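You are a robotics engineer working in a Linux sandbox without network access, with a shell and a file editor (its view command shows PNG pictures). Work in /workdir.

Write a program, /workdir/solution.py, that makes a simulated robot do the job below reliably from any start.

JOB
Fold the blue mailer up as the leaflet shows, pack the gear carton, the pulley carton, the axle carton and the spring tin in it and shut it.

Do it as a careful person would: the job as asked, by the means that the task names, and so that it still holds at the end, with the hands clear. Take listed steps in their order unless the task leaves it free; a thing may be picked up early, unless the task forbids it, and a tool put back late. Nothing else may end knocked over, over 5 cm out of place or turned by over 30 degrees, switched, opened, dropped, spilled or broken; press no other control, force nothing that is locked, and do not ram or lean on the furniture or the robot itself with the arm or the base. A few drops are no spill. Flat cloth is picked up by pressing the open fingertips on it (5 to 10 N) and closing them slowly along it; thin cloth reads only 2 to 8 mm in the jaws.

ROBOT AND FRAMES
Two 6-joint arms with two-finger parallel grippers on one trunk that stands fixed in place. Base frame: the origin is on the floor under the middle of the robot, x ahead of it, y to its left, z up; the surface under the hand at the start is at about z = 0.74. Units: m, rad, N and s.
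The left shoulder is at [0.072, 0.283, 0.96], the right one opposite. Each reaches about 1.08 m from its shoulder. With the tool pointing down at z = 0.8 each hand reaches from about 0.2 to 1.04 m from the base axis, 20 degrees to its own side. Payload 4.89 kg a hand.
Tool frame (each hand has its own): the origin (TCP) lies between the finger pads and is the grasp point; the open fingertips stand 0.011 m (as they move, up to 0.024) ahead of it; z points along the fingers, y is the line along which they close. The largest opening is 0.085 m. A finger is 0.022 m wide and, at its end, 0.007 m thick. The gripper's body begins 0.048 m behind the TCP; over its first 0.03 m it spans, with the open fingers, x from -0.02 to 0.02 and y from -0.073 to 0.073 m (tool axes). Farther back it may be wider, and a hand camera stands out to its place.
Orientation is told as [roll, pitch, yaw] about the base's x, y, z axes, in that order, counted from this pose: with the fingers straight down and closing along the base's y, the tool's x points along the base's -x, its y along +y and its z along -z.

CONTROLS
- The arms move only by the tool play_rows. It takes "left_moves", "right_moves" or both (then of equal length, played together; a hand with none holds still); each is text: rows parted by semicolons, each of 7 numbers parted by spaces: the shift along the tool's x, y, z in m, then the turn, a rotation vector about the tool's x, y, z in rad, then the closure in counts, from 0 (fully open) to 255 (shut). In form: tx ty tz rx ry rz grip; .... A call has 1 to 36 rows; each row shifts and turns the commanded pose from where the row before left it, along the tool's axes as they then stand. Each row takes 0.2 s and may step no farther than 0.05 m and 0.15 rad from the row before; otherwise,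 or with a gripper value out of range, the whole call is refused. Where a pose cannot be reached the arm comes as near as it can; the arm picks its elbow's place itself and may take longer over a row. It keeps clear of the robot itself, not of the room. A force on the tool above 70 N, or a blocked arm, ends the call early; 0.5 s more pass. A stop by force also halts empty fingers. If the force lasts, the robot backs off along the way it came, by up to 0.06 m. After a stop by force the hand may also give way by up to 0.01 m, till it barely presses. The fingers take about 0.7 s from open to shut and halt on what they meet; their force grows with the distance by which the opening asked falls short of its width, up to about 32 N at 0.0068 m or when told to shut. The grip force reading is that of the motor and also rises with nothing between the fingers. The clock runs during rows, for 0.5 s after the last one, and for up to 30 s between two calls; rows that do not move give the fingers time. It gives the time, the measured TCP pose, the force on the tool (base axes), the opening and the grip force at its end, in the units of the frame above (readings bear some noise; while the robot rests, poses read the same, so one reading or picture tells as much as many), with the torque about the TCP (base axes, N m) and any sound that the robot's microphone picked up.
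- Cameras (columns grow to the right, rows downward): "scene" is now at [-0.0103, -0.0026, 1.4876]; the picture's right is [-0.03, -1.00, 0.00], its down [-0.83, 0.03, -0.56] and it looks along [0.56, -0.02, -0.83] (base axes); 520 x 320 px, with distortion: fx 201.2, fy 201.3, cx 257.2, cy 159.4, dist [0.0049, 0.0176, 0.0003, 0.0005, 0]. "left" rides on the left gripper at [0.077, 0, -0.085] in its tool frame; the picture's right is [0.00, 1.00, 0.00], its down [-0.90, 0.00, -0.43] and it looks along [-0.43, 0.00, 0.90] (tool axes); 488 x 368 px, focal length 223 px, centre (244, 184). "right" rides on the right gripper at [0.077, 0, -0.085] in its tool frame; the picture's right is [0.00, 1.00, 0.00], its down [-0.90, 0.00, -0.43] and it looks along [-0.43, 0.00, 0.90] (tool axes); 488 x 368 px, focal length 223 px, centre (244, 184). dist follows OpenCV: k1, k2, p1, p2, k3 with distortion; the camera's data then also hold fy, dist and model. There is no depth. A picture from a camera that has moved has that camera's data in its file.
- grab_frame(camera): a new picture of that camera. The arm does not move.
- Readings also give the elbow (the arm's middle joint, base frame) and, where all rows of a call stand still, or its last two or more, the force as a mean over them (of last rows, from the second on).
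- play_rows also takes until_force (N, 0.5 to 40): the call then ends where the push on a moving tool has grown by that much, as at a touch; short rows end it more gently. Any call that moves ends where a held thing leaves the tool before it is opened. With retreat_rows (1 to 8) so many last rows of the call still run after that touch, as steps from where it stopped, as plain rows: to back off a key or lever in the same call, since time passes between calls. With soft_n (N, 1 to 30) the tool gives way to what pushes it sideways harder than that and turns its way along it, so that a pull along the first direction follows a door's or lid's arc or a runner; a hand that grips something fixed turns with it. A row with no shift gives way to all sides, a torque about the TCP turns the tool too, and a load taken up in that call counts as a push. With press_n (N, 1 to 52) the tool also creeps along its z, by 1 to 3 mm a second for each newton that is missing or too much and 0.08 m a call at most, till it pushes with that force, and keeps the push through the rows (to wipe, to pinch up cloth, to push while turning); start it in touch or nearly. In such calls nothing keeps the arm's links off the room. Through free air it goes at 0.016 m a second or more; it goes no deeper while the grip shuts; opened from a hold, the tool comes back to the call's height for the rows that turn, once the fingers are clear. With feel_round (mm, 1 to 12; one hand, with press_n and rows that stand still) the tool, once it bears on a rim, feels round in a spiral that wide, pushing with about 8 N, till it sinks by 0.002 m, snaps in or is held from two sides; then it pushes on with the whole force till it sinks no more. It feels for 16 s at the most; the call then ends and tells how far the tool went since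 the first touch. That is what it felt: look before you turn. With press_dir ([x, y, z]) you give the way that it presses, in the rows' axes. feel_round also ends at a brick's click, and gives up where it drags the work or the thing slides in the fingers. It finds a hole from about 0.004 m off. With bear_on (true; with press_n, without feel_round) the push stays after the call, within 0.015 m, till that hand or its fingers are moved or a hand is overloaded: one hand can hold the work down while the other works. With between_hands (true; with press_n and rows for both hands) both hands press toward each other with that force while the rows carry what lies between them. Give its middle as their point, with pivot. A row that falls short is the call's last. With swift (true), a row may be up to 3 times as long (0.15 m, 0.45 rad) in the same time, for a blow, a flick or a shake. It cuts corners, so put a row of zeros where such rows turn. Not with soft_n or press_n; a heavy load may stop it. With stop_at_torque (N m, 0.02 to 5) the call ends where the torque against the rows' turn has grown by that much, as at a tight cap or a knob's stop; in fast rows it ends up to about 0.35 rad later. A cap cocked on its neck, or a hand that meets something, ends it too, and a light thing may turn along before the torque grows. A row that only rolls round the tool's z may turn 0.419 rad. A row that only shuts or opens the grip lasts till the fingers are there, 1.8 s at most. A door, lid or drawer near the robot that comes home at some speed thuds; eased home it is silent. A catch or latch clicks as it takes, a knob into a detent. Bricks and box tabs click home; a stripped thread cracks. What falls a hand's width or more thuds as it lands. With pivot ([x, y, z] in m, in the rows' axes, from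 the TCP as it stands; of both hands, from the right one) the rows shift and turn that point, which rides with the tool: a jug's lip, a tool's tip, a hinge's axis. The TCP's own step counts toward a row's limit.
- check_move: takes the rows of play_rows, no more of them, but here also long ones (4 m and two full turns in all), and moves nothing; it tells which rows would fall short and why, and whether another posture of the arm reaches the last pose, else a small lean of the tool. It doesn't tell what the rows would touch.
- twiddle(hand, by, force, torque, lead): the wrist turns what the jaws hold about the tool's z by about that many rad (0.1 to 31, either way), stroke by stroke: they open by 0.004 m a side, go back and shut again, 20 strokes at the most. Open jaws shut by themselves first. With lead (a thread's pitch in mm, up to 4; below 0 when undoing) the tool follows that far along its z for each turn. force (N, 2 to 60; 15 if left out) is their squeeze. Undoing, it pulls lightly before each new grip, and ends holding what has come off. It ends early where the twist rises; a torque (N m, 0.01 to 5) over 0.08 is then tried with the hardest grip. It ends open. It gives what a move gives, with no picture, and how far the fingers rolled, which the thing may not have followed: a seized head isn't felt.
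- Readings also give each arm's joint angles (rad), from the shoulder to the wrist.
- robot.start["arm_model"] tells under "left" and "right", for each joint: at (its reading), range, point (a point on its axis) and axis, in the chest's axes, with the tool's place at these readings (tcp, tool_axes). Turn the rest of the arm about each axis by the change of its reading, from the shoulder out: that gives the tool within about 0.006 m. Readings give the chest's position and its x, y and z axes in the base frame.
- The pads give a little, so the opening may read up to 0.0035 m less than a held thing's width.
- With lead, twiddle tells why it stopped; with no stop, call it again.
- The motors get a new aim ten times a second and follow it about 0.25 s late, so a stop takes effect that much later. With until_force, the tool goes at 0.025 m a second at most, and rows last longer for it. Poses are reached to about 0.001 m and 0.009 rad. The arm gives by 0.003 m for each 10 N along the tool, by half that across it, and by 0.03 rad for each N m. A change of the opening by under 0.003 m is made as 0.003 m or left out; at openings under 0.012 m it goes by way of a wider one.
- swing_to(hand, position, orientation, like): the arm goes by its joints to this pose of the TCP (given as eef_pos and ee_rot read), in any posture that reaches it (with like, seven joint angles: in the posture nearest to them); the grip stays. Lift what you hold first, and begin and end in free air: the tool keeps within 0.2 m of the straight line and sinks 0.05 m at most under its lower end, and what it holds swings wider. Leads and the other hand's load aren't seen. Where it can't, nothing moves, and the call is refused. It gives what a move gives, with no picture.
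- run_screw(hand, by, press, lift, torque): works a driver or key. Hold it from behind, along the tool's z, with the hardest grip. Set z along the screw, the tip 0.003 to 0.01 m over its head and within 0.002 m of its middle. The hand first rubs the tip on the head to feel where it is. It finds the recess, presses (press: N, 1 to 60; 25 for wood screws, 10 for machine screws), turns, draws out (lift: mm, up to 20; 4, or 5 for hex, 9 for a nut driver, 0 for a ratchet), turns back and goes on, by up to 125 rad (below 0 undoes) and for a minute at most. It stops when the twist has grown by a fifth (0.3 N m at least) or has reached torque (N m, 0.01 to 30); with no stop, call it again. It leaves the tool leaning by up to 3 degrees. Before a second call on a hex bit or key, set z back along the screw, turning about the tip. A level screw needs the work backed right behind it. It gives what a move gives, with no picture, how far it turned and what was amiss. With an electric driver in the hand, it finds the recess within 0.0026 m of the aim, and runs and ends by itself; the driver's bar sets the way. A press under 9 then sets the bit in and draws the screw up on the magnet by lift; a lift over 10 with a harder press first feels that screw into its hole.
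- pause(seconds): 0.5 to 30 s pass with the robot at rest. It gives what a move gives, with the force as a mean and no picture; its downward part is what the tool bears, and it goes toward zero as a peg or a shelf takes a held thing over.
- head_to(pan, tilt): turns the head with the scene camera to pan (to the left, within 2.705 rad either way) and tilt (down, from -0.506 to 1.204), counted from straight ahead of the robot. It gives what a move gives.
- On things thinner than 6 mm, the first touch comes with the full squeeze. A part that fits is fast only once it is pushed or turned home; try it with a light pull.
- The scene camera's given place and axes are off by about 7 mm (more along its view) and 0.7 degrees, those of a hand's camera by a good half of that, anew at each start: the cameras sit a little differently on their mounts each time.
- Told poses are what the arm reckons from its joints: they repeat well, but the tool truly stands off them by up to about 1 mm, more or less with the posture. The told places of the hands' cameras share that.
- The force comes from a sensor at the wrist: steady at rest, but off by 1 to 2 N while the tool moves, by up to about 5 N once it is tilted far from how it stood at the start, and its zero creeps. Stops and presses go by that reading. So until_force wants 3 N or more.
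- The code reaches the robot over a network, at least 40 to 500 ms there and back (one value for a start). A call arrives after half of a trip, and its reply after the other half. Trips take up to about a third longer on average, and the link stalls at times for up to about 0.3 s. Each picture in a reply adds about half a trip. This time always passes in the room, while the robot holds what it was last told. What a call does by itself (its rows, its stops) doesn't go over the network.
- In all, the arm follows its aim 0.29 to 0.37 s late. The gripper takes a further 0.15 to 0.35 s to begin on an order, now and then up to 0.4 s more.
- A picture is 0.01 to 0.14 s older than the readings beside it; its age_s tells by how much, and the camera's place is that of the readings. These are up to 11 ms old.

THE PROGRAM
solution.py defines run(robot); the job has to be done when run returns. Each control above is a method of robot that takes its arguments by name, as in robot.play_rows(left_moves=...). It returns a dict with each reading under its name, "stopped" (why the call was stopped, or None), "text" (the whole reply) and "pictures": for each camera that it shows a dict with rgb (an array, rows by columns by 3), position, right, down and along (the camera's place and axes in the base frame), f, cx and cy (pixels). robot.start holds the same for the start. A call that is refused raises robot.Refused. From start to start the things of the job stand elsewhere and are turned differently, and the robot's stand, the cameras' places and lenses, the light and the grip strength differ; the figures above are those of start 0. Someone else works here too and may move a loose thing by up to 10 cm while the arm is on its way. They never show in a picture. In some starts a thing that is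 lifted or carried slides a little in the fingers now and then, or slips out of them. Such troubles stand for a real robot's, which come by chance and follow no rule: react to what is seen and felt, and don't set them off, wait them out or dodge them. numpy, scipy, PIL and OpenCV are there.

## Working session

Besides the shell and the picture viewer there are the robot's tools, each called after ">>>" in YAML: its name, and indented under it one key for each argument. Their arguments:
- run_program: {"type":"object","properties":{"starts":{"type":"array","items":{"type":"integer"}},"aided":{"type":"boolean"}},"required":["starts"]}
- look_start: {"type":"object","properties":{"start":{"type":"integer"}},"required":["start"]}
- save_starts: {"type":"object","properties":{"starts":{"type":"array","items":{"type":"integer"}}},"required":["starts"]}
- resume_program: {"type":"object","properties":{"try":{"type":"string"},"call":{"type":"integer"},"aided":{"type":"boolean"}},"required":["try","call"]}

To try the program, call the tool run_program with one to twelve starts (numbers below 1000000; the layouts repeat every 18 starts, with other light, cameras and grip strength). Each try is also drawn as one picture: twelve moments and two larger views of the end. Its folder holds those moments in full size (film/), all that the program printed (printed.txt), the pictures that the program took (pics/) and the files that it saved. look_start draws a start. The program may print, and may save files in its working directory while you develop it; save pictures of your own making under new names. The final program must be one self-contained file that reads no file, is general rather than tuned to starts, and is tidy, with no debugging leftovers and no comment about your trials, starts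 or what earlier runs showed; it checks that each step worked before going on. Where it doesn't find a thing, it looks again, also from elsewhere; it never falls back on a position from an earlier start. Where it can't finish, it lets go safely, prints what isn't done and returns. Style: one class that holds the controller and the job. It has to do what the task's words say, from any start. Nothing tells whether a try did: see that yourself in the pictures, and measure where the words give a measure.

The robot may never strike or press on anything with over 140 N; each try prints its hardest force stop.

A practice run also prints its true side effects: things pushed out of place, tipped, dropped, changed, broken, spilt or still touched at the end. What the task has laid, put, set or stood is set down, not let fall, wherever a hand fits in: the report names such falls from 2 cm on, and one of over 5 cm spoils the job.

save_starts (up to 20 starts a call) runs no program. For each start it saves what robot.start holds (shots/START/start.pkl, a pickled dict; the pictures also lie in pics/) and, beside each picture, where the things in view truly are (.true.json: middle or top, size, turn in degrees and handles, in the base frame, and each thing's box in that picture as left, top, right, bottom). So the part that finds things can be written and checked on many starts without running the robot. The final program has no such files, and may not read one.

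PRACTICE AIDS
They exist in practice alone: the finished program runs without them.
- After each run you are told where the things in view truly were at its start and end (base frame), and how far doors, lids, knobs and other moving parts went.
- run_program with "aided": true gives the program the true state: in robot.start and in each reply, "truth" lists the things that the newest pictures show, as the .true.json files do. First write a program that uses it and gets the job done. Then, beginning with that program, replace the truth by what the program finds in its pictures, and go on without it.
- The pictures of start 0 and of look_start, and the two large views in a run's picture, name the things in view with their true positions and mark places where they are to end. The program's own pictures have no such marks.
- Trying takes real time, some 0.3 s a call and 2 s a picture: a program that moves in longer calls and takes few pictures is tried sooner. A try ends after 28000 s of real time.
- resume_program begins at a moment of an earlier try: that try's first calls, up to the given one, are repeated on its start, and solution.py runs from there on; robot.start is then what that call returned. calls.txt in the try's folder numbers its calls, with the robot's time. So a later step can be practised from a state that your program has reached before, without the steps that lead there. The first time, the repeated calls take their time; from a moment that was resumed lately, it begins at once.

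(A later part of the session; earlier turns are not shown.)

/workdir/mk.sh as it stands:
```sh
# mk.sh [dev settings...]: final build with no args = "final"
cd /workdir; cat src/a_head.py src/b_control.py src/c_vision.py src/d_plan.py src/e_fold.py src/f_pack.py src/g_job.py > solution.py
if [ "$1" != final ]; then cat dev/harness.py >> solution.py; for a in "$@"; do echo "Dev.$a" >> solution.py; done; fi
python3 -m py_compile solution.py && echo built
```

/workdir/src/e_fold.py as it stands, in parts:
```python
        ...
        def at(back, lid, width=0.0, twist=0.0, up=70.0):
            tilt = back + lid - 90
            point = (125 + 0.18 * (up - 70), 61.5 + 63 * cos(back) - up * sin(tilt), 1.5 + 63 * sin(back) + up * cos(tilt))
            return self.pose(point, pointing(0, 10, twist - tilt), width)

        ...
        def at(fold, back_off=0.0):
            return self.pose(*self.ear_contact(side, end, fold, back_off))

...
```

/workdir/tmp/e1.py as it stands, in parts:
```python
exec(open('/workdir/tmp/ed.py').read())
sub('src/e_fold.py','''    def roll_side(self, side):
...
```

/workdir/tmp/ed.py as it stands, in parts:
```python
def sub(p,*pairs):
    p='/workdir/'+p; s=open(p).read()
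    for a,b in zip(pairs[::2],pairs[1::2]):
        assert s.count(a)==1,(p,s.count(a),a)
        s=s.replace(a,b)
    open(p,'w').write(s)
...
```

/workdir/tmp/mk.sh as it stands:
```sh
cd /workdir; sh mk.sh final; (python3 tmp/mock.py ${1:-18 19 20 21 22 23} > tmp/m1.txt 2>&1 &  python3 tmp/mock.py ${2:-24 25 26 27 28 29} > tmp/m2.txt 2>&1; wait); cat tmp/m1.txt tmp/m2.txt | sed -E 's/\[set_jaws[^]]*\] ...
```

```bash
cd /workdir; ls runs/062_start170; cat runs/062_start170/log.txt 2>/dev/null | cut -c1-170 | tail -30; sh mk.sh final; mkdir -p tmp/src_063; cp src/*.py tmp/src_063/; diff solution.py runs/060_start168/solution.py; python3 -m pyflakes solution.py 2>/dev/null
```

```text
calls.txt
film
film.png
log.txt
pics
printed.txt
solution.py
  T 317 front=90 back=88 lid=-7 rfe=87 rbe=86 row=34 rr=71 riw=6 rw=-0 yaw=-90 | m 1 1 2 ow 136 -0 20 iw 148 -0 73 F 1 0 3
#320 p R 78.5 0.5 71.1 e -1.6 0.5 -13.4 F 13 -1 2 w86 o -2 -3 29 
  T 320 front=90 back=88 rfe=90 rbe=90 row=90 rr=65 riw=6 rw=-0 yaw=-90 | m 1 2 2 ow 109 1 34 iw 73 1 78 F 13 -1 2
#323 p R 84.3 0.4 63.2 e -4.6 0.3 -12.5 F 4 -1 3 w60 o -13 -3 31 
  T 323 front=91 back=88 rfe=90 rbe=90 row=89 rr=65 riw=6 rw=-0 yaw=-89 | m -4 2 3 ow 105 4 34 iw 71 2 79 F 4 -1 3
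#326 p R 76.2 0.2 42.3 e -3.8 0.1 -12.2 F 6 1 -2 w60 o -11 -4 30 
  T 326 front=90 back=88 rfe=90 rbe=90 row=90 rr=99 riw=13 rw=-0 yaw=-89 | m -3 2 2 ow 105 4 34 iw 70 3 52 F 6 1 -2
#329 p R 80.5 0.8 33.6 e -4.6 0.7 -9.6 F 3 -1 -1 w52 o -9 -3 30 stopped in row 6 (right hand): the held thing left the tool; the commanded pose is now the measured one
  T 329 front=90 back=88 lid=-7 rfe=90 rbe=90 row=90 rr=100 riw=25 rw=-0 yaw=-89 | m -3 2 2 ow 105 4 33 iw 73 3 46 F 3 -1 -1
#332 p R 85.1 0.4 43.1 e 0.3 0.4 -0.0 F -1 0 0 w52 o -9 -3 30 
  T 332 front=90 back=88 lid=-7 rfe=90 rbe=90 row=90 rr=99 riw=19 rw=-0 yaw=-89 | m -2 2 2 ow 106 4 33 iw 72 3 49 F -1 0 0
#335 p R 86.0 0.6 31.3 e 0.2 0.6 0.4 F -0 -2 2 w49 o -7 -2 28 
  T 335 front=90 back=88 lid=-7 rfe=90 rbe=90 row=90 rr=100 riw=31 rw=-0 yaw=-89 | m -2 2 2 ow 106 4 33 iw 76 3 43 F -0 -2 2
#338 p R 88.9 0.4 20.1 e 0.5 0.3 0.5 F -0 -1 3 w44 o -5 -2 29 
#339 p R 91.1 0.6 12.7 e 0.1 0.7 -0.2 F -1 -1 2 w38 o -5 -1 28 
#340 p R 93.7 0.5 7.7 e -0.1 0.6 0.2 F -1 -0 1 w32 o -5 -2 29 
#341 p R 97.4 0.5 8.0 e -1.2 0.5 0.8 F -5 1 1 w24 o -5 -2 28 
#342 p R 99.7 0.1 8.0 e -1.4 0.2 0.9 F -7 -0 4 w19 o -2 -2 29 
#343 p R 102.5 0.2 7.7 e -1.2 0.3 0.7 F -3 -1 5 w14 o -5 -1 27 
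#344 p R 104.6 0.3 7.7 e 0.1 0.4 0.8 F 0 0 7 w9 o -3 -1 28 
   ! heard: click, click
#345 p R 104.7 -0.1 6.6 e 0.1 -0.1 -0.4 F -1 -1 1 w30 o -2 -3 30 
#346 p R 104.8 0.1 108.9 e 0.4 0.1 -1.1 F 0 -1 -0 w30 o -2 -1 28 
#347 p R 101.0 0.3 75.4 e 0.1 0.3 -0.6 F -0 -1 0 w0 o -1 -2 30 
#348 p R 101.0 0.8 66.9 e 0.1 0.8 15.9 F 0 -1 0 w0 o -0 -2 28 
#349 p R 100.5 0.5 64.5 e -0.4 0.5 8.1 F -1 -6 25 w0 o 0 -1 29 
#350 p R 101.0 0.5 111.4 e 0.5 0.0 -8.6 F 0 -0 -0 w0 o -1 -3 29 
#351 p R 100.8 0.3 119.9 e -0.2 -0.2 -0.1 F -0 -1 0 w0 o -1 -3 29 
ROLLED 2
  T END front=90 back=89 lid=-7 rfe=90 rbe=90 row=90 rr=95 riw=85 rw=-0 yaw=-90 | m 0 2 2 ow 108 3 33 iw 102 3 33 F -0 -1 0
built
1192,1204d1191
<     def raise_side(self, side, outer):
<         """For a side that is part way up: the slanted outer finger pushes it upright, then the inner one comes down on the inner wall."""
<         def at(angle, gap, lean=45, width=85, back_off=0):
<             axes = pointing(-90, side * lean)
<             x, z = vec(108, 1.5) + 53 * vec(cos(angle), sin(angle)) + gap * vec(sin(angle), -cos(angle))
<             return self.pose((side * x, 0, z), axes, width, (0, np.sign(side * axes[0, 1]) * width / 2, back_off))
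< 
<         hand = HAND[side]
<         self.move(hand, at(outer, 14, back_off=95), at(outer, 14), step=20)
<         self.move(hand, *[at(angle, 2) for angle in np.linspace(outer, 90, 7)], step=8)
<         self.move(hand, at(90, 2, width=60), rows=6)
<         self.move(hand, *[at(90, 2, lean, 60) for lean in (36, 27, 18, 9, 0)], rows=3)
< 
1215c1202
<         depth, outside = np.clip(height - 4, 20, 30), 128
---
>         depth = np.clip(height - 4, 20, 30)
1217,1220c1204
<         if outer > 22 and 50 < rolled < 105:
<             self.raise_side(side, outer)
<             rolled, outside = 100, 111
<         elif outer + rolled < 125:
---
>         if outer + rolled < 125:
1231c1215
<                 self.move(hand, at(point, 0, 0, min(np.interp(angle, [105, 144], [outside, 110]) - point[0], 85)), rows=6)
---
>                 self.move(hand, at(point, 0, 0, min(np.interp(angle, [105, 144], [128, 110]) - point[0], 85)), rows=6)
```

```bash
cd /workdir; cat > tmp/e2.py <<'EOF'
exec(open('/workdir/tmp/ed.py').read())
sub('src/e_fold.py','def at(angle, gap, lean=45, width=85, back_off=0):','def at(angle, gap=3.5, lean=45, width=85, back_off=0):')
sub('src/e_fold.py','[at(angle, 2) for angle in np.linspace(outer, 90, 7)]','[at(angle) for angle in np.linspace(outer, 90, 7)]')
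sub('src/e_fold.py','at(90, 2, width=60), rows=6','at(90, width=60), rows=6')
sub('src/e_fold.py','at(90, 2, lean, 60) for lean','at(90, lean=lean, width=60) for lean')
EOF
python3 tmp/e2.py; sh mk.sh final; cp src/*.py tmp/src_063/; sed -n 1192,1236p solution.py
```

```text
built
    def raise_side(self, side, outer):
        """For a side that is part way up: the slanted outer finger pushes it upright, then the inner one comes down on the inner wall."""
        def at(angle, gap=3.5, lean=45, width=85, back_off=0):
            axes = pointing(-90, side * lean)
            x, z = vec(108, 1.5) + 53 * vec(cos(angle), sin(angle)) + gap * vec(sin(angle), -cos(angle))
            return self.pose((side * x, 0, z), axes, width, (0, np.sign(side * axes[0, 1]) * width / 2, back_off))

        hand = HAND[side]
        self.move(hand, at(outer, 14, back_off=95), at(outer, 14), step=20)
        self.move(hand, *[at(angle) for angle in np.linspace(outer, 90, 7)], step=8)
        self.move(hand, at(90, width=60), rows=6)
        self.move(hand, *[at(90, lean=lean, width=60) for lean in (36, 27, 18, 9, 0)], rows=3)

    def roll_side(self, side):
        """Stands the outer wall up, then closes the jaws over it to roll the inner wall in, and presses its tabs home."""
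        hand, axes, clicks, at = HAND[side], pointing(-90), self.clicks, partial(self.side_pose, side)
        outer, rolled = self.state[f"{hand} outer wall"], self.state[f"{hand} rim"] + self.state[f"{hand} inner wall"]
        height = self.side_point(outer, rolled)[1]
        self.move(hand, at((255, 130)))
        if height < 20:
            self.crease_side(side, height / 1.15 if height > 5 else 0)
        if height < 24:
            outer, rolled = 0, 21
        depth, outside = np.clip(height - 4, 20, 30), 128
        self.expected = {f"{hand} outer wall": 89.6, f"{hand} rim": 92, f"{hand} inner wall": 87}
        if outer > 22 and 50 < rolled < 105:
            self.raise_side(side, outer)
            rolled, outside = 100, 111
        elif outer + rolled < 125:
            self.stand_side(side, (outer, rolled), depth)
            self.move(hand, at(self.side_point(89, 75, 60 - depth), width=10),
                      *[at(self.side_point(89, 76, 60 - depth + 0.17 * width), 0, 0, width) for width in (20, 30, 40, 50, 60, 70)], rows=4)
            rolled = 76
        else:
            point = self.side_point(outer, rolled, 25)
            self.move(hand, at((point[0], 130), 0, 0, 85), at(point, 0, 0, 85), rows=4)
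        for angle in (90, 105, 120, 132, 144, 152, 159):
            point = self.side_point(90, angle, np.interp(angle, [105, 132, 159], [72 - depth, 52, 61]))
            if angle > min(rolled + 10, 140):
                self.move(hand, at(point, 0, 0, min(np.interp(angle, [105, 144], [outside, 110]) - point[0], 85)), rows=6)
            if self.force(hand)[2] > 20:
                raise RuntimeError(f"the {hand} inner wall jams")
        for _ in range(4):
            for width in (22, 17, 12):
                self.move(hand, at((109.8 - width, 7), 0, 0, width), rows=6)
```

>>> run_program:
  starts: [170,180,181,182,183,184,185,186,187,188,189]

```text
start 170: the program ran to its end; ended at 1259 s after 699 calls; force stops 0; side effects: none; picture: runs/063_start170/film.png
truly, at the start (base frame, m): blue mailer middle [0.39, -0.136, 0.741], turned -113.0 degrees; gear carton middle [0.251, 0.169, 0.749], turned 71.0 degrees; blue mailer inside top [0.394, -0.138, 0.743], turned -113.0 degrees; pulley carton middle [0.673, 0.103, 0.749], turned 31.0 degrees; axle carton middle [0.564, 0.102, 0.748], turned 127.0 degrees; spring tin middle [0.371, 0.161, 0.749], turned -112.0 degrees; leaflet middle [0.792, -0.182, 0.873], turned -90.0 degrees; blue mailer tuck flap middle [0.641, -0.243, 0.741], turned to -0.0 degrees (shut 90.0, open 0.0); blue mailer lid middle [0.56, -0.208, 0.741], turned to -0.0 degrees (shut 90.0, open 0.0); blue mailer right lid wing middle [0.514, -0.32, 0.741], turned to 0.0 degrees (shut 90.0, open 0.0); blue mailer left lid wing middle [0.608, -0.098, 0.741], turned to 0.0 degrees (shut 90.0, open 0.0); blue mailer back wall middle [0.476, -0.173, 0.741], turned to -0.0 degrees (shut 90.0, open 0.0); blue mailer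 right back ear middle [0.423, -0.294, 0.741], turned to 0.0 degrees (shut 90.0, open 0.0); blue mailer left inner wall middle [0.472, 0.056, 0.741], turned to 0.0 degrees (shut 90.0, open 0.0); blue mailer left back ear middle [0.526, -0.05, 0.741], turned to 0.0 degrees (shut 90.0, open 0.0); blue mailer left wall top middle [0.458, 0.025, 0.741], turned to 0.0 degrees (shut 90.0, open 0.0)
truly, at the end (base frame, m): blue mailer left wall top middle [0.437, -0.041, 0.804], turned to 93.5 degrees (shut 90.0, open 0.0); blue mailer right wall top middle [0.451, -0.251, 0.804], turned to 93.5 degrees (shut 90.0, open 0.0); blue mailer left lid wing middle [0.438, -0.051, 0.779], turned to 93.8 degrees (shut 90.0, open 0.0); blue mailer left outer wall middle [0.436, -0.038, 0.773], turned to 89.6 degrees (shut 90.0, open 0.0); blue mailer right lid wing middle [0.451, -0.242, 0.779], turned to 92.2 degrees (shut 90.0, open 0.0); blue mailer right outer wall middle [0.451, -0.254, 0.773], turned to 89.6 degrees (shut 90.0, open 0.0); blue mailer left inner wall middle [0.437, -0.045, 0.773], turned to 85.8 degrees (shut 90.0, open 0.0); blue mailer right inner wall middle [0.451, -0.247, 0.773], turned to 85.9 degrees (shut 90.0, open 0.0); blue mailer lid middle [0.444, -0.146, 0.802], turned to 91.5 degrees (shut 90.0, open 0.0); blue mailer front wall middle [0.382, -0.15, 0.773], turned to 89.4 degrees (shut 90.0, open 0.0); steel yoke ring middle [0.4, -0.525, 0.756], turned 90.0 degrees; blue mailer back wall middle [0.505, -0.142, 0.773], turned to 90.7 degrees (shut 90.0, open 0.0); red magnet middle [0.295, -0.514, 0.759], turned -90.0 degrees; blue magnet middle [0.295, -0.589, 0.759], turned -90.0 degrees; brown bearing bridge middle [0.52, -0.565, 0.744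], turned -90.0 degrees; motor foot middle [0.4, -0.69, 0.786], turned -90.0 degrees
truly, parts that move: blue mailer tuck flap turns from 90 (shut) to 0 (open) degrees: -0 at the start, -0.4 to 99.2 on the way, 88.1 at the end; blue mailer lid turns from 90 (shut) to 0 (open) degrees: -0 at the start, -56.8 to 91.5 on the way, 91.5 at the end; blue mailer right lid wing turns from 90 (shut) to 0 (open) degrees: 0 at the start, -0.5 to 155.3 on the way, 92.2 at the end; blue mailer left lid wing turns from 90 (shut) to 0 (open) degrees: 0 at the start, -0.6 to 157.5 on the way, 93.8 at the end; blue mailer back wall turns from 90 (shut) to 0 (open) degrees: -0 at the start, -1.5 to 151.5 on the way, 90.7 at the end; blue mailer right back ear turns from 90 (shut) to 0 (open) degrees: 0 at the start, -17.8 to 150.1 on the way, 89.5 at the end; blue mailer left inner wall turns from 90 (shut) to 0 (open) degrees: 0 at the start, 0 to 98.6 on the way, 85.8 at the end; blue mailer left back ear turns from 90 (shut) to 0 (open) degrees: 0 at the start, -41.2 to 150.1 on the way, 89.6 at the end
Mishap in packing the pulley carton: the jaws did not close on the pulley carton.
Mishap in packing the pulley carton: the pulley carton slipped out of the jaws.
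Mishap in packing the spring tin: the spring tin slipped out of the jaws.
The mailer is folded, packed and shut.

start 180: the program ran to its end; ended at 1045 s after 589 calls; force stops 0; side effects: none; picture: runs/063_start180/film.png
truly, at the start (base frame, m): blue mailer middle [0.59, -0.084, 0.741], turned -81.0 degrees; gear carton middle [0.363, 0.074, 0.749], turned 155.0 degrees; blue mailer inside top [0.594, -0.083, 0.743], turned -81.0 degrees; pulley carton middle [0.485, 0.201, 0.749], turned -52.0 degrees; axle carton middle [0.432, 0.139, 0.748], turned -80.0 degrees; spring tin middle [0.498, 0.297, 0.749], turned -98.0 degrees; leaflet middle [0.847, 0.252, 0.873], turned -39.0 degrees; blue mailer right front ear middle [0.521, -0.229, 0.741], turned to -0.0 degrees (shut 90.0, open 0.0); blue mailer right outer wall middle [0.613, -0.222, 0.741], turned to 0.0 degrees (shut 90.0, open 0.0); blue mailer front wall middle [0.499, -0.099, 0.741], turned to 0.0 degrees (shut 90.0, open 0.0); blue mailer left inner wall middle [0.556, 0.123, 0.741], turned to 0.0 degrees (shut 90.0, open 0.0); blue mailer right wall top middle [0.619, -0.256, 0.741], turned to 0.0 degrees (shut 90.0, open 0.0); blue mailer right inner wall middle [0.625, -0.29, 0.741], turned to 0.0 degrees (shut 90.0, open 0.0); blue mailer left wall top middle [0.562, 0.089, 0.741], turned to 0.0 degrees (shut 90.0, open 0.0); blue mailer left back ear middle [0.659, 0.062, 0.741], turned to 0.0 degrees (shut 90.0, open 0.0); blue mailer right back ear middle [0.702, -0.199, 0.741], turned to 0.0 degrees (shut 90.0, open 0.0)
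truly, at the end (base frame, m): blue mailer right wall top middle [0.641, -0.237, 0.805], turned to 90.2 degrees (shut 90.0, open 0.0); blue mailer left wall top middle [0.52, -0.065, 0.804], turned to 92.7 degrees (shut 90.0, open 0.0); blue mailer right lid wing middle [0.637, -0.229, 0.779], turned to 92.1 degrees (shut 90.0, open 0.0); blue mailer left lid wing middle [0.526, -0.072, 0.779], turned to 91.8 degrees (shut 90.0, open 0.0); blue mailer right outer wall middle [0.643, -0.24, 0.773], turned to 89.6 degrees (shut 90.0, open 0.0); blue mailer left outer wall middle [0.518, -0.062, 0.773], turned to 89.6 degrees (shut 90.0, open 0.0); blue mailer right inner wall middle [0.639, -0.234, 0.773], turned to 89.1 degrees (shut 90.0, open 0.0); blue mailer left inner wall middle [0.523, -0.068, 0.773], turned to 86.7 degrees (shut 90.0, open 0.0); blue mailer lid middle [0.582, -0.15, 0.802], turned to 91.5 degrees (shut 90.0, open 0.0); blue mailer front wall middle [0.53, -0.187, 0.773], turned to 89.3 degrees (shut 90.0, open 0.0); red magnet middle [0.784, -0.367, 0.759], turned -45.0 degrees; blue mailer back wall middle [0.631, -0.116, 0.773], turned to 90.7 degrees (shut 90.0, open 0.0); blue magnet middle [0.837, -0.42, 0.759], turned -45.0 degrees; steel yoke ring middle [0.866, -0.301, 0.756], turned 135.0 degrees; motor foot middle [0.983, -0.417, 0.786], turned -45.0 degrees; brown bearing bridge middle [0.979, -0.244, 0.744], turned -45.0 degrees
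truly, parts that move: blue mailer right front ear turns from 90 (shut) to 0 (open) degrees: -0 at the start, -46.6 to 152 on the way, 89.5 at the end; blue mailer right outer wall turns from 90 (shut) to 0 (open) degrees: 0 at the start, 0 to 90.4 on the way, 89.6 at the end; blue mailer front wall turns from 90 (shut) to 0 (open) degrees: 0 at the start, 0 to 153.1 on the way, 89.3 at the end; blue mailer left inner wall turns from 90 (shut) to 0 (open) degrees: 0 at the start, 0 to 110.3 on the way, 86.7 at the end; blue mailer right wall top turns from 90 (shut) to 0 (open) degrees: 0 at the start, 0 to 99.4 on the way, 90.2 at the end; blue mailer right inner wall turns from 90 (shut) to 0 (open) degrees: 0 at the start, -0.2 to 108.1 on the way, 89.1 at the end; blue mailer left wall top turns from 90 (shut) to 0 (open) degrees: 0 at the start, -1.6 to 99.1 on the way, 92.7 at the end; blue mailer left back ear turns from 90 (shut) to 0 (open) degrees: 0 at the start, -38.4 to 150.7 on the way, 89.6 at the end
Mishap in lifting the back wall: the jaws did not close on the axle carton.
The mailer is folded, packed and shut.

start 181: the program ran to its end; ended at 1641 s after 836 calls; force stops 0; side effects: none; picture: runs/063_start181/film.png
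truly, at the start (base frame, m): blue mailer middle [0.38, -0.501, 0.741], turned -98.0 degrees; gear carton middle [0.277, -0.084, 0.749], turned 109.0 degrees; blue mailer inside top [0.384, -0.502, 0.743], turned -98.0 degrees; pulley carton middle [0.277, -0.207, 0.749], turned 121.0 degrees; axle carton middle [0.541, -0.156, 0.748], turned -71.0 degrees; spring tin middle [0.377, -0.227, 0.749], turned -103.0 degrees; blue mailer front wall middle [0.288, -0.489, 0.741], turned to 0.0 degrees (shut 90.0, open 0.0); blue mailer back wall middle [0.472, -0.514, 0.741], turned to -0.0 degrees (shut 90.0, open 0.0); blue mailer right outer wall middle [0.361, -0.64, 0.741], turned to 0.0 degrees (shut 90.0, open 0.0); blue mailer right front ear middle [0.272, -0.621, 0.741], turned to -0.0 degrees (shut 90.0, open 0.0); blue mailer left outer wall middle [0.398, -0.363, 0.741], turned to 0.0 degrees (shut 90.0, open 0.0); blue mailer left front ear middle [0.306, -0.358, 0.741], turned to -0.0 degrees (shut 90.0, open 0.0); blue mailer right wall top middle [0.357, -0.675, 0.741], turned to 0.0 degrees (shut 90.0, open 0.0); blue mailer right back ear middle [0.453, -0.645, 0.741], turned to 0.0 degrees (shut 90.0, open 0.0); blue mailer left wall top middle [0.403, -0.328, 0.741], turned to 0.0 degrees (shut 90.0, open 0.0); blue mailer left back ear middle [0.488, -0.382, 0.741], turned to 0.0 degrees (shut 90.0, open 0.0)
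truly, at the end (base frame, m): blue mailer left wall top middle [0.479, -0.071, 0.805], turned to 90.2 degrees (shut 90.0, open 0.0); blue mailer right wall top middle [0.603, -0.241, 0.804], turned to 93.3 degrees (shut 90.0, open 0.0); blue mailer left lid wing middle [0.485, -0.078, 0.779], turned to 93.2 degrees (shut 90.0, open 0.0); blue mailer left outer wall middle [0.477, -0.068, 0.773], turned to 89.6 degrees (shut 90.0, open 0.0); blue mailer right lid wing middle [0.599, -0.233, 0.779], turned to 91.3 degrees (shut 90.0, open 0.0); blue mailer right outer wall middle [0.605, -0.244, 0.773], turned to 89.6 degrees (shut 90.0, open 0.0); blue mailer left inner wall middle [0.481, -0.074, 0.773], turned to 89.1 degrees (shut 90.0, open 0.0); blue mailer right inner wall middle [0.601, -0.238, 0.773], turned to 86.1 degrees (shut 90.0, open 0.0); blue mailer lid middle [0.542, -0.156, 0.802], turned to 91.5 degrees (shut 90.0, open 0.0); leaflet middle [0.793, -0.401, 0.873], turned -88.0 degrees; blue mailer front wall middle [0.491, -0.192, 0.773], turned to 89.5 degrees (shut 90.0, open 0.0); blue mailer back wall middle [0.59, -0.12, 0.773], turned to 90.7 degrees (shut 90.0, open 0.0)
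truly, parts that move: blue mailer front wall turns from 90 (shut) to 0 (open) degrees: 0 at the start, 0 to 153.4 on the way, 89.5 at the end; blue mailer back wall turns from 90 (shut) to 0 (open) degrees: -0 at the start, -1.6 to 151.3 on the way, 90.7 at the end; blue mailer right outer wall turns from 90 (shut) to 0 (open) degrees: 0 at the start, 0 to 90.4 on the way, 89.6 at the end; blue mailer right front ear turns from 90 (shut) to 0 (open) degrees: -0 at the start, -47.4 to 148.3 on the way, 89.5 at the end; blue mailer left outer wall turns from 90 (shut) to 0 (open) degrees: 0 at the start, -3.3 to 90.4 on the way, 89.6 at the end; blue mailer left front ear turns from 90 (shut) to 0 (open) degrees: -0 at the start, -47.4 to 150.4 on the way, 89.5 at the end; blue mailer right wall top turns from 90 (shut) to 0 (open) degrees: 0 at the start, 0 to 99.2 on the way, 93.3 at the end; blue mailer right back ear turns from 90 (shut) to 0 (open) degrees: 0 at the start, -18.1 to 150.2 on the way, 89.5 at the end
Mishap in raising the front wall: the left hand did not get through: out of reach.
Mishap in raising the front wall: the left hand did not get through: out of reach.
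Mishap in raising the front wall: the left hand did not get through: out of reach.
The mailer is folded, packed and shut.

start 182: the program ran to its end; ended at 1018 s after 563 calls; force stops 0; side effects: none; picture: runs/063_start182/film.png
truly, at the start (base frame, m): blue mailer middle [0.393, -0.17, 0.741], turned -87.0 degrees; gear carton middle [0.542, 0.069, 0.749], turned 152.0 degrees; blue mailer inside top [0.397, -0.17, 0.743], turned -87.0 degrees; pulley carton middle [0.713, 0.126, 0.749], turned -66.0 degrees; axle carton middle [0.697, 0.02, 0.748], turned 145.0 degrees; spring tin middle [0.618, 0.179, 0.749], turned -125.0 degrees; blue mailer right lid wing middle [0.584, -0.281, 0.741], turned to 0.0 degrees (shut 90.0, open 0.0); blue mailer right back ear middle [0.491, -0.298, 0.741], turned to 0.0 degrees (shut 90.0, open 0.0); blue mailer left inner wall middle [0.381, 0.038, 0.741], turned to 0.0 degrees (shut 90.0, open 0.0); blue mailer left back ear middle [0.477, -0.033, 0.741], turned to 0.0 degrees (shut 90.0, open 0.0); blue mailer left lid wing middle [0.571, -0.04, 0.741], turned to 0.0 degrees (shut 90.0, open 0.0); blue mailer left wall top middle [0.383, 0.004, 0.741], turned to 0.0 degrees (shut 90.0, open 0.0); blue mailer right outer wall middle [0.4, -0.31, 0.741], turned to 0.0 degrees (shut 90.0, open 0.0); blue mailer right wall top middle [0.402, -0.345, 0.741], turned to 0.0 degrees (shut 90.0, open 0.0); blue mailer lid middle [0.577, -0.16, 0.741], turned to -0.0 degrees (shut 90.0, open 0.0); blue mailer back wall middle [0.486, -0.165, 0.741], turned to -0.0 degrees (shut 90.0, open 0.0)
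truly, at the end (base frame, m): blue mailer left wall top middle [0.455, -0.061, 0.804], turned to 92.4 degrees (shut 90.0, open 0.0); blue mailer right wall top middle [0.489, -0.269, 0.804], turned to 93.4 degrees (shut 90.0, open 0.0); blue mailer left lid wing middle [0.457, -0.07, 0.779], turned to 92.2 degrees (shut 90.0, open 0.0); blue mailer left outer wall middle [0.455, -0.058, 0.773], turned to 89.6 degrees (shut 90.0, open 0.0); blue mailer right lid wing middle [0.488, -0.26, 0.779], turned to 92.2 degrees (shut 90.0, open 0.0); blue mailer right outer wall middle [0.489, -0.272, 0.773], turned to 89.6 degrees (shut 90.0, open 0.0); blue mailer left inner wall middle [0.456, -0.065, 0.773], turned to 87.0 degrees (shut 90.0, open 0.0); blue mailer right inner wall middle [0.488, -0.265, 0.773], turned to 86.0 degrees (shut 90.0, open 0.0); blue mailer lid middle [0.473, -0.165, 0.802], turned to 91.5 degrees (shut 90.0, open 0.0); blue mailer front wall middle [0.411, -0.175, 0.773], turned to 89.4 degrees (shut 90.0, open 0.0); red magnet middle [0.395, -0.514, 0.759], turned -90.0 degrees; steel yoke ring middle [0.5, -0.525, 0.756], turned 90.0 degrees; blue mailer back wall middle [0.532, -0.156, 0.773], turned to 90.7 degrees (shut 90.0, open 0.0); blue magnet middle [0.395, -0.589, 0.759], turned -90.0 degrees; brown bearing bridge middle [0.62, -0.565, 0.744], turned -90.0 degrees; motor foot middle [0.5, -0.69, 0.786], turned -90.0 degrees
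truly, parts that move: blue mailer right lid wing turns from 90 (shut) to 0 (open) degrees: 0 at the start, 0 to 155.1 on the way, 92.2 at the end; blue mailer right back ear turns from 90 (shut) to 0 (open) degrees: 0 at the start, -17.6 to 150.8 on the way, 89.5 at the end; blue mailer left inner wall turns from 90 (shut) to 0 (open) degrees: 0 at the start, 0 to 109.1 on the way, 87 at the end; blue mailer left back ear turns from 90 (shut) to 0 (open) degrees: 0 at the start, -40.6 to 150.7 on the way, 89.6 at the end; blue mailer left lid wing turns from 90 (shut) to 0 (open) degrees: 0 at the start, -0.8 to 155.1 on the way, 92.2 at the end; blue mailer left wall top turns from 90 (shut) to 0 (open) degrees: 0 at the start, -1.6 to 98.6 on the way, 92.4 at the end; blue mailer right outer wall turns from 90 (shut) to 0 (open) degrees: 0 at the start, 0 to 90.4 on the way, 89.6 at the end; blue mailer right wall top turns from 90 (shut) to 0 (open) degrees: 0 at the start, 0 to 99.4 on the way, 93.4 at the end
The mailer is folded, packed and shut.

start 183: the program ran to its end; ended at 1201 s after 586 calls; force stops 0; side effects: none; picture: runs/063_start183/film.png
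truly, at the start (base frame, m): blue mailer middle [0.668, -0.099, 0.741], turned 22.0 degrees; gear carton middle [0.365, -0.037, 0.749], turned -176.0 degrees; blue mailer inside top [0.666, -0.096, 0.743], turned 22.0 degrees; pulley carton middle [0.336, 0.098, 0.749], turned 85.0 degrees; axle carton middle [0.393, 0.141, 0.748], turned -47.0 degrees; spring tin middle [0.476, 0.205, 0.749], turned -178.0 degrees; blue mailer left wall top middle [0.506, -0.165, 0.741], turned to 0.0 degrees (shut 90.0, open 0.0); blue mailer left outer wall middle [0.538, -0.152, 0.741], turned to 0.0 degrees (shut 90.0, open 0.0); blue mailer left inner wall middle [0.474, -0.178, 0.741], turned to 0.0 degrees (shut 90.0, open 0.0); blue mailer left front ear middle [0.58, -0.234, 0.741], turned to -0.0 degrees (shut 90.0, open 0.0); blue mailer left back ear middle [0.51, -0.065, 0.741], turned to 0.0 degrees (shut 90.0, open 0.0); blue mailer tuck flap middle [0.564, 0.153, 0.741], turned to -0.0 degrees (shut 90.0, open 0.0); blue mailer front wall middle [0.703, -0.185, 0.741], turned to 0.0 degrees (shut 90.0, open 0.0); blue mailer lid middle [0.598, 0.071, 0.741], turned to -0.0 degrees (shut 90.0, open 0.0); blue mailer back wall middle [0.632, -0.013, 0.741], turned to -0.0 degrees (shut 90.0, open 0.0); blue mailer left lid wing middle [0.486, 0.027, 0.741], turned to 0.0 degrees (shut 90.0, open 0.0)
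truly, at the end (base frame, m): blue mailer left wall top middle [0.526, -0.07, 0.804], turned to 91.6 degrees (shut 90.0, open 0.0); blue mailer right wall top middle [0.668, -0.226, 0.804], turned to 93.0 degrees (shut 90.0, open 0.0); blue mailer left lid wing middle [0.533, -0.077, 0.779], turned to 93.0 degrees (shut 90.0, open 0.0); blue mailer left outer wall middle [0.524, -0.068, 0.773], turned to 89.6 degrees (shut 90.0, open 0.0); blue mailer right lid wing middle [0.662, -0.218, 0.779], turned to 93.1 degrees (shut 90.0, open 0.0); blue mailer right outer wall middle [0.67, -0.228, 0.773], turned to 89.6 degrees (shut 90.0, open 0.0); blue mailer left inner wall middle [0.528, -0.073, 0.773], turned to 87.7 degrees (shut 90.0, open 0.0); blue mailer right inner wall middle [0.665, -0.223, 0.773], turned to 86.3 degrees (shut 90.0, open 0.0); blue mailer lid middle [0.598, -0.147, 0.802], turned to 91.5 degrees (shut 90.0, open 0.0); blue mailer front wall middle [0.551, -0.19, 0.773], turned to 89.4 degrees (shut 90.0, open 0.0); blue mailer tuck flap middle [0.554, -0.187, 0.772], turned to 88.0 degrees (shut 90.0, open 0.0); red magnet middle [0.784, -0.438, 0.759], turned -45.0 degrees; blue mailer back wall middle [0.642, -0.107, 0.773], turned to 90.5 degrees (shut 90.0, open 0.0); steel yoke ring middle [0.866, -0.371, 0.756], turned 135.0 degrees; blue magnet middle [0.837, -0.491, 0.759], turned -45.0 degrees; brown bearing bridge middle [0.979, -0.315, 0.744], turned -45.0 degrees
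truly, parts that move: blue mailer left wall top turns from 90 (shut) to 0 (open) degrees: 0 at the start, -1.5 to 98.8 on the way, 91.6 at the end; blue mailer left outer wall turns from 90 (shut) to 0 (open) degrees: 0 at the start, -2.8 to 90.4 on the way, 89.6 at the end; blue mailer left inner wall turns from 90 (shut) to 0 (open) degrees: 0 at the start, 0 to 110.2 on the way, 87.7 at the end; blue mailer left front ear turns from 90 (shut) to 0 (open) degrees: -0 at the start, -50.4 to 152.7 on the way, 89.5 at the end; blue mailer left back ear turns from 90 (shut) to 0 (open) degrees: 0 at the start, -39.8 to 150 on the way, 89.5 at the end; blue mailer tuck flap turns from 90 (shut) to 0 (open) degrees: -0 at the start, -0 to 99.3 on the way, 88 at the end; blue mailer front wall turns from 90 (shut) to 0 (open) degrees: 0 at the start, 0 to 154.2 on the way, 89.4 at the end; blue mailer lid turns from 90 (shut) to 0 (open) degrees: -0 at the start, -55.6 to 91.5 on the way, 91.5 at the end
The mailer is folded, packed and shut.

start 184: the program ran to its end; ended at 1264 s after 654 calls; force stops 0; side effects: none; picture: runs/063_start184/film.png
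truly, at the start (base frame, m): blue mailer middle [0.383, -0.185, 0.741], turned -63.0 degrees; gear carton middle [0.322, 0.159, 0.749], turned -94.0 degrees; blue mailer inside top [0.387, -0.184, 0.743], turned -63.0 degrees; pulley carton middle [0.609, 0.124, 0.749], turned -175.0 degrees; axle carton middle [0.485, 0.128, 0.748], turned 151.0 degrees; spring tin middle [0.258, 0.065, 0.749], turned -174.0 degrees; leaflet middle [0.799, -0.14, 0.873], turned -91.0 degrees; blue mailer right lid wing middle [0.603, -0.208, 0.741], turned to 0.0 degrees (shut 90.0, open 0.0); blue mailer right back ear middle [0.525, -0.262, 0.741], turned to 0.0 degrees (shut 90.0, open 0.0); blue mailer left lid wing middle [0.494, 0.006, 0.741], turned to 0.0 degrees (shut 90.0, open 0.0); blue mailer right inner wall middle [0.478, -0.372, 0.741], turned to 0.0 degrees (shut 90.0, open 0.0); blue mailer right wall top middle [0.463, -0.341, 0.741], turned to 0.0 degrees (shut 90.0, open 0.0); blue mailer tuck flap middle [0.626, -0.062, 0.741], turned to -0.0 degrees (shut 90.0, open 0.0); blue mailer lid middle [0.547, -0.102, 0.741], turned to -0.0 degrees (shut 90.0, open 0.0); blue mailer right outer wall middle [0.447, -0.31, 0.741], turned to 0.0 degrees (shut 90.0, open 0.0); blue mailer left back ear middle [0.405, -0.026, 0.741], turned to 0.0 degrees (shut 90.0, open 0.0)
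truly, at the end (base frame, m): blue mailer middle [0.452, -0.156, 0.741], turned -74.0 degrees; gear carton middle [0.322, 0.159, 0.749], turned -94.0 degrees; blue mailer inside top [0.455, -0.155, 0.743], turned -74.0 degrees; pulley carton middle [0.609, 0.124, 0.749], turned -175.0 degrees; axle carton middle [0.485, 0.128, 0.748], turned 151.0 degrees; spring tin middle [0.251, 0.126, 0.749], turned -170.0 degrees; blue mailer left lid wing middle [0.513, -0.014, 0.86], turned to 0.1 degrees (shut 90.0, open 0.0); blue mailer tuck flap middle [0.572, -0.123, 0.942], turned to -0.0 degrees (shut 90.0, open 0.0); blue mailer lid middle [0.545, -0.13, 0.859], turned to -3.5 degrees (shut 90.0, open 0.0); blue mailer left back ear middle [0.464, -0.043, 0.778], turned to 87.4 degrees (shut 90.0, open 0.0); blue mailer right lid wing middle [0.577, -0.246, 0.86], turned to -0.1 degrees (shut 90.0, open 0.0); blue mailer right front ear middle [0.447, -0.268, 0.772], turned to 87.7 degrees (shut 90.0, open 0.0); blue mailer left front ear middle [0.391, -0.069, 0.772], turned to 99.9 degrees (shut 90.0, open 0.0); blue mailer front wall middle [0.392, -0.173, 0.773], turned to 89.8 degrees (shut 90.0, open 0.0); blue mailer right back ear middle [0.521, -0.248, 0.778], turned to 86.5 degrees (shut 90.0, open 0.0); blue mailer left inner wall middle [0.415, -0.026, 0.751], turned to 62.1 degrees (shut 90.0, open 0.0)
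truly, parts that move: blue mailer right lid wing turns from 90 (shut) to 0 (open) degrees: 0 at the start, -0.2 to 0.2 on the way, -0.1 at the end; blue mailer right back ear turns from 90 (shut) to 0 (open) degrees: 0 at the start, -16.2 to 150.3 on the way, 86.5 at the end; blue mailer left lid wing turns from 90 (shut) to 0 (open) degrees: 0 at the start, -0.8 to 6.5 on the way, 0.1 at the end; blue mailer right inner wall turns from 90 (shut) to 0 (open) degrees: 0 at the start, -0.1 to 0 on the way, -0.1 at the end; blue mailer right wall top turns from 90 (shut) to 0 (open) degrees: 0 at the start, -0.1 to 0.1 on the way, -0.1 at the end; blue mailer tuck flap turns from 90 (shut) to 0 (open) degrees: -0 at the start, -0 to -0 on the way, -0 at the end; blue mailer lid turns from 90 (shut) to 0 (open) degrees: -0 at the start, -25.8 to 36.1 on the way, -3.5 at the end; blue mailer right outer wall turns from 90 (shut) to 0 (open) degrees: 0 at the start, 0 to 0.5 on the way, 0.1 at the end
Mishap in rolling the left wall: the tabs of the left wall did not click home.
Mishap in rolling the left wall: the tabs of the left wall did not click home.
Mishap in rolling the left wall: the tabs of the left wall did not click home.
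Mishap in rolling the left wall: the tabs of the left wall did not click home.
Mishap in rolling the left wall: the tabs of the left wall did not click home.
Mishap in rolling the left wall: the tabs of the left wall did not click home.
Mishap in rolling the left wall: the tabs of the left wall did not click home.
Mishap in rolling the left wall: the tabs of the left wall did not click home.
Giving up: rolling the left wall did not work
Not done: rolling the left wall, rolling the right wall, folding the right wing, folding the left wing, creasing the tuck flap, packing the gear carton, packing the pulley carton, packing the axle carton, packing the spring tin, checking the contents, shutting the lid

start 185: the program ran to its end; ended at 1503 s after 771 calls; force stops 0; side effects: none; picture: runs/063_start185/film.png
truly, at the start (base frame, m): blue mailer middle [0.713, -0.103, 0.741], turned -53.0 degrees; gear carton middle [0.57, 0.165, 0.749], turned 113.0 degrees; blue mailer inside top [0.716, -0.1, 0.743], turned -53.0 degrees; pulley carton middle [0.464, 0.001, 0.749], turned 100.0 degrees; axle carton middle [0.633, 0.22, 0.748], turned 148.0 degrees; spring tin middle [0.525, 0.096, 0.749], turned -137.0 degrees; door lever middle [0.715, 0.66, 1.021], turned to -0.0 degrees (shut 0.0, open 40.0); blue mailer front wall middle [0.639, -0.158, 0.741], turned to 0.0 degrees (shut 90.0, open 0.0); blue mailer left front ear middle [0.56, -0.052, 0.741], turned to -0.0 degrees (shut 90.0, open 0.0); blue mailer right front ear middle [0.719, -0.263, 0.741], turned to -0.0 degrees (shut 90.0, open 0.0); blue mailer left lid wing middle [0.788, 0.105, 0.741], turned to 0.0 degrees (shut 90.0, open 0.0); blue mailer left inner wall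 middle [0.587, 0.064, 0.741], turned to 0.0 degrees (shut 90.0, open 0.0); blue mailer left back ear middle [0.706, 0.058, 0.741], turned to 0.0 degrees (shut 90.0, open 0.0); blue mailer left wall top middle [0.607, 0.037, 0.741], turned to 0.0 degrees (shut 90.0, open 0.0); blue mailer left outer wall middle [0.628, 0.009, 0.741], turned to 0.0 degrees (shut 90.0, open 0.0); blue mailer right outer wall middle [0.797, -0.214, 0.741], turned to 0.0 degrees (shut 90.0, open 0.0)
truly, at the end (base frame, m): blue mailer left wall top middle [0.576, 0.12, 0.804], turned to 92.9 degrees (shut 90.0, open 0.0); blue mailer right wall top middle [0.509, -0.079, 0.804], turned to 92.5 degrees (shut 90.0, open 0.0); blue mailer left outer wall middle [0.577, 0.123, 0.773], turned to 89.6 degrees (shut 90.0, open 0.0); blue mailer left lid wing middle [0.573, 0.111, 0.779], turned to 93.9 degrees (shut 90.0, open 0.0); blue mailer right lid wing middle [0.513, -0.071, 0.779], turned to 93.4 degrees (shut 90.0, open 0.0); blue mailer right outer wall middle [0.508, -0.083, 0.773], turned to 89.6 degrees (shut 90.0, open 0.0); blue mailer left inner wall middle [0.574, 0.117, 0.773], turned to 86.4 degrees (shut 90.0, open 0.0); blue mailer right inner wall middle [0.51, -0.076, 0.773], turned to 86.8 degrees (shut 90.0, open 0.0); blue mailer lid middle [0.543, 0.02, 0.802], turned to 91.5 degrees (shut 90.0, open 0.0); blue mailer front wall middle [0.484, 0.04, 0.773], turned to 89.3 degrees (shut 90.0, open 0.0); blue mailer back wall middle [0.6, 0.001, 0.773], turned to 90.7 degrees (shut 90.0, open 0.0)
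truly, parts that move: door lever turns from 0 (shut) to 40 (open) degrees: -0 at the start, -0 to -0 on the way, -0 at the end; blue mailer front wall turns from 90 (shut) to 0 (open) degrees: 0 at the start, 0 to 153.6 on the way, 89.3 at the end; blue mailer left front ear turns from 90 (shut) to 0 (open) degrees: -0 at the start, -48.1 to 149.4 on the way, 89.5 at the end; blue mailer right front ear turns from 90 (shut) to 0 (open) degrees: -0 at the start, -48.1 to 149.4 on the way, 89.5 at the end; blue mailer left lid wing turns from 90 (shut) to 0 (open) degrees: 0 at the start, -0.6 to 157.8 on the way, 93.9 at the end; blue mailer left inner wall turns from 90 (shut) to 0 (open) degrees: 0 at the start, 0 to 109.3 on the way, 86.4 at the end; blue mailer left back ear turns from 90 (shut) to 0 (open) degrees: 0 at the start, -35.1 to 148.2 on the way, 89.6 at the end; blue mailer left wall top turns from 90 (shut) to 0 (open) degrees: 0 at the start, -1.6 to 98.9 on the way, 92.9 at the end
Mishap in squaring the back wall: the gear carton slipped out of the jaws.
The mailer is folded, packed and shut.

start 186: the program ran to its end; ended at 1202 s after 599 calls; force stops 0; side effects: none; picture: runs/063_start186/film.png
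truly, at the start (base frame, m): blue mailer middle [0.597, -0.092, 0.741], turned -38.0 degrees; gear carton middle [0.358, 0.093, 0.749], turned -126.0 degrees; blue mailer inside top [0.6, -0.089, 0.743], turned -38.0 degrees; pulley carton middle [0.321, 0.189, 0.749], turned 115.0 degrees; axle carton middle [0.438, 0.172, 0.748], turned -32.0 degrees; spring tin middle [0.53, 0.19, 0.749], turned 15.0 degrees; blue mailer right front ear middle [0.646, -0.245, 0.741], turned to -0.0 degrees (shut 90.0, open 0.0); blue mailer left lid wing middle [0.615, 0.128, 0.741], turned to 0.0 degrees (shut 90.0, open 0.0); blue mailer right wall top middle [0.736, -0.199, 0.741], turned to 0.0 degrees (shut 90.0, open 0.0); blue mailer right outer wall middle [0.708, -0.177, 0.741], turned to 0.0 degrees (shut 90.0, open 0.0); blue mailer right inner wall middle [0.763, -0.22, 0.741], turned to 0.0 degrees (shut 90.0, open 0.0); red magnet middle [0.784, -0.367, 0.759], turned -45.0 degrees; door lever middle [0.573, 0.731, 1.021], turned to -0.0 degrees (shut 0.0, open 40.0); blue mailer front wall middle [0.541, -0.165, 0.741], turned to 0.0 degrees (shut 90.0, open 0.0); leaflet middle [0.891, 0.233, 0.873], turned -45.0 degrees; steel yoke ring middle [0.866, -0.301, 0.756], turned 135.0 degrees
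truly, at the end (base frame, m): blue mailer left wall top middle [0.506, -0.053, 0.804], turned to 92.5 degrees (shut 90.0, open 0.0); blue mailer right wall top middle [0.642, -0.213, 0.804], turned to 93.5 degrees (shut 90.0, open 0.0); blue mailer left lid wing middle [0.512, -0.06, 0.779], turned to 92.7 degrees (shut 90.0, open 0.0); blue mailer left outer wall middle [0.504, -0.05, 0.773], turned to 89.6 degrees (shut 90.0, open 0.0); blue mailer right lid wing middle [0.637, -0.205, 0.779], turned to 92.5 degrees (shut 90.0, open 0.0); blue mailer right outer wall middle [0.645, -0.215, 0.773], turned to 89.6 degrees (shut 90.0, open 0.0); blue mailer left inner wall middle [0.508, -0.056, 0.773], turned to 86.8 degrees (shut 90.0, open 0.0); blue mailer right inner wall middle [0.64, -0.21, 0.773], turned to 85.9 degrees (shut 90.0, open 0.0); blue mailer lid middle [0.575, -0.132, 0.802], turned to 91.5 degrees (shut 90.0, open 0.0); blue mailer front wall middle [0.527, -0.173, 0.773], turned to 89.5 degrees (shut 90.0, open 0.0); red magnet middle [0.784, -0.367, 0.759], turned -45.0 degrees; blue mailer back wall middle [0.621, -0.093, 0.773], turned to 90.7 degrees (shut 90.0, open 0.0); blue magnet middle [0.837, -0.42, 0.759], turned -45.0 degrees; steel yoke ring middle [0.866, -0.301, 0.756], turned 135.0 degrees; brown bearing bridge middle [0.979, -0.244, 0.744], turned -45.0 degrees; motor foot middle [0.983, -0.417, 0.786], turned -45.0 degrees
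truly, parts that move: blue mailer right front ear turns from 90 (shut) to 0 (open) degrees: -0 at the start, -51.8 to 150.4 on the way, 89.5 at the end; blue mailer left lid wing turns from 90 (shut) to 0 (open) degrees: 0 at the start, -0.7 to 155.5 on the way, 92.7 at the end; blue mailer right wall top turns from 90 (shut) to 0 (open) degrees: 0 at the start, 0 to 99.2 on the way, 93.5 at the end; blue mailer right outer wall turns from 90 (shut) to 0 (open) degrees: 0 at the start, 0 to 90.2 on the way, 89.6 at the end; blue mailer right inner wall turns from 90 (shut) to 0 (open) degrees: 0 at the start, -0.1 to 109.8 on the way, 85.9 at the end; door lever turns from 0 (shut) to 40 (open) degrees: -0 at the start, -0 to -0 on the way, -0 at the end; blue mailer front wall turns from 90 (shut) to 0 (open) degrees: 0 at the start, 0 to 154.6 on the way, 89.5 at the end; blue mailer right back ear turns from 90 (shut) to 0 (open) degrees: 0 at the start, -16.8 to 151.2 on the way, 89.5 at the end
Mishap in packing the axle carton: the jaws did not close on the axle carton.
The mailer is folded, packed and shut.

start 187: the program ran to its end; ended at 1030 s after 543 calls; force stops 0; side effects: none; picture: runs/063_start187/film.png
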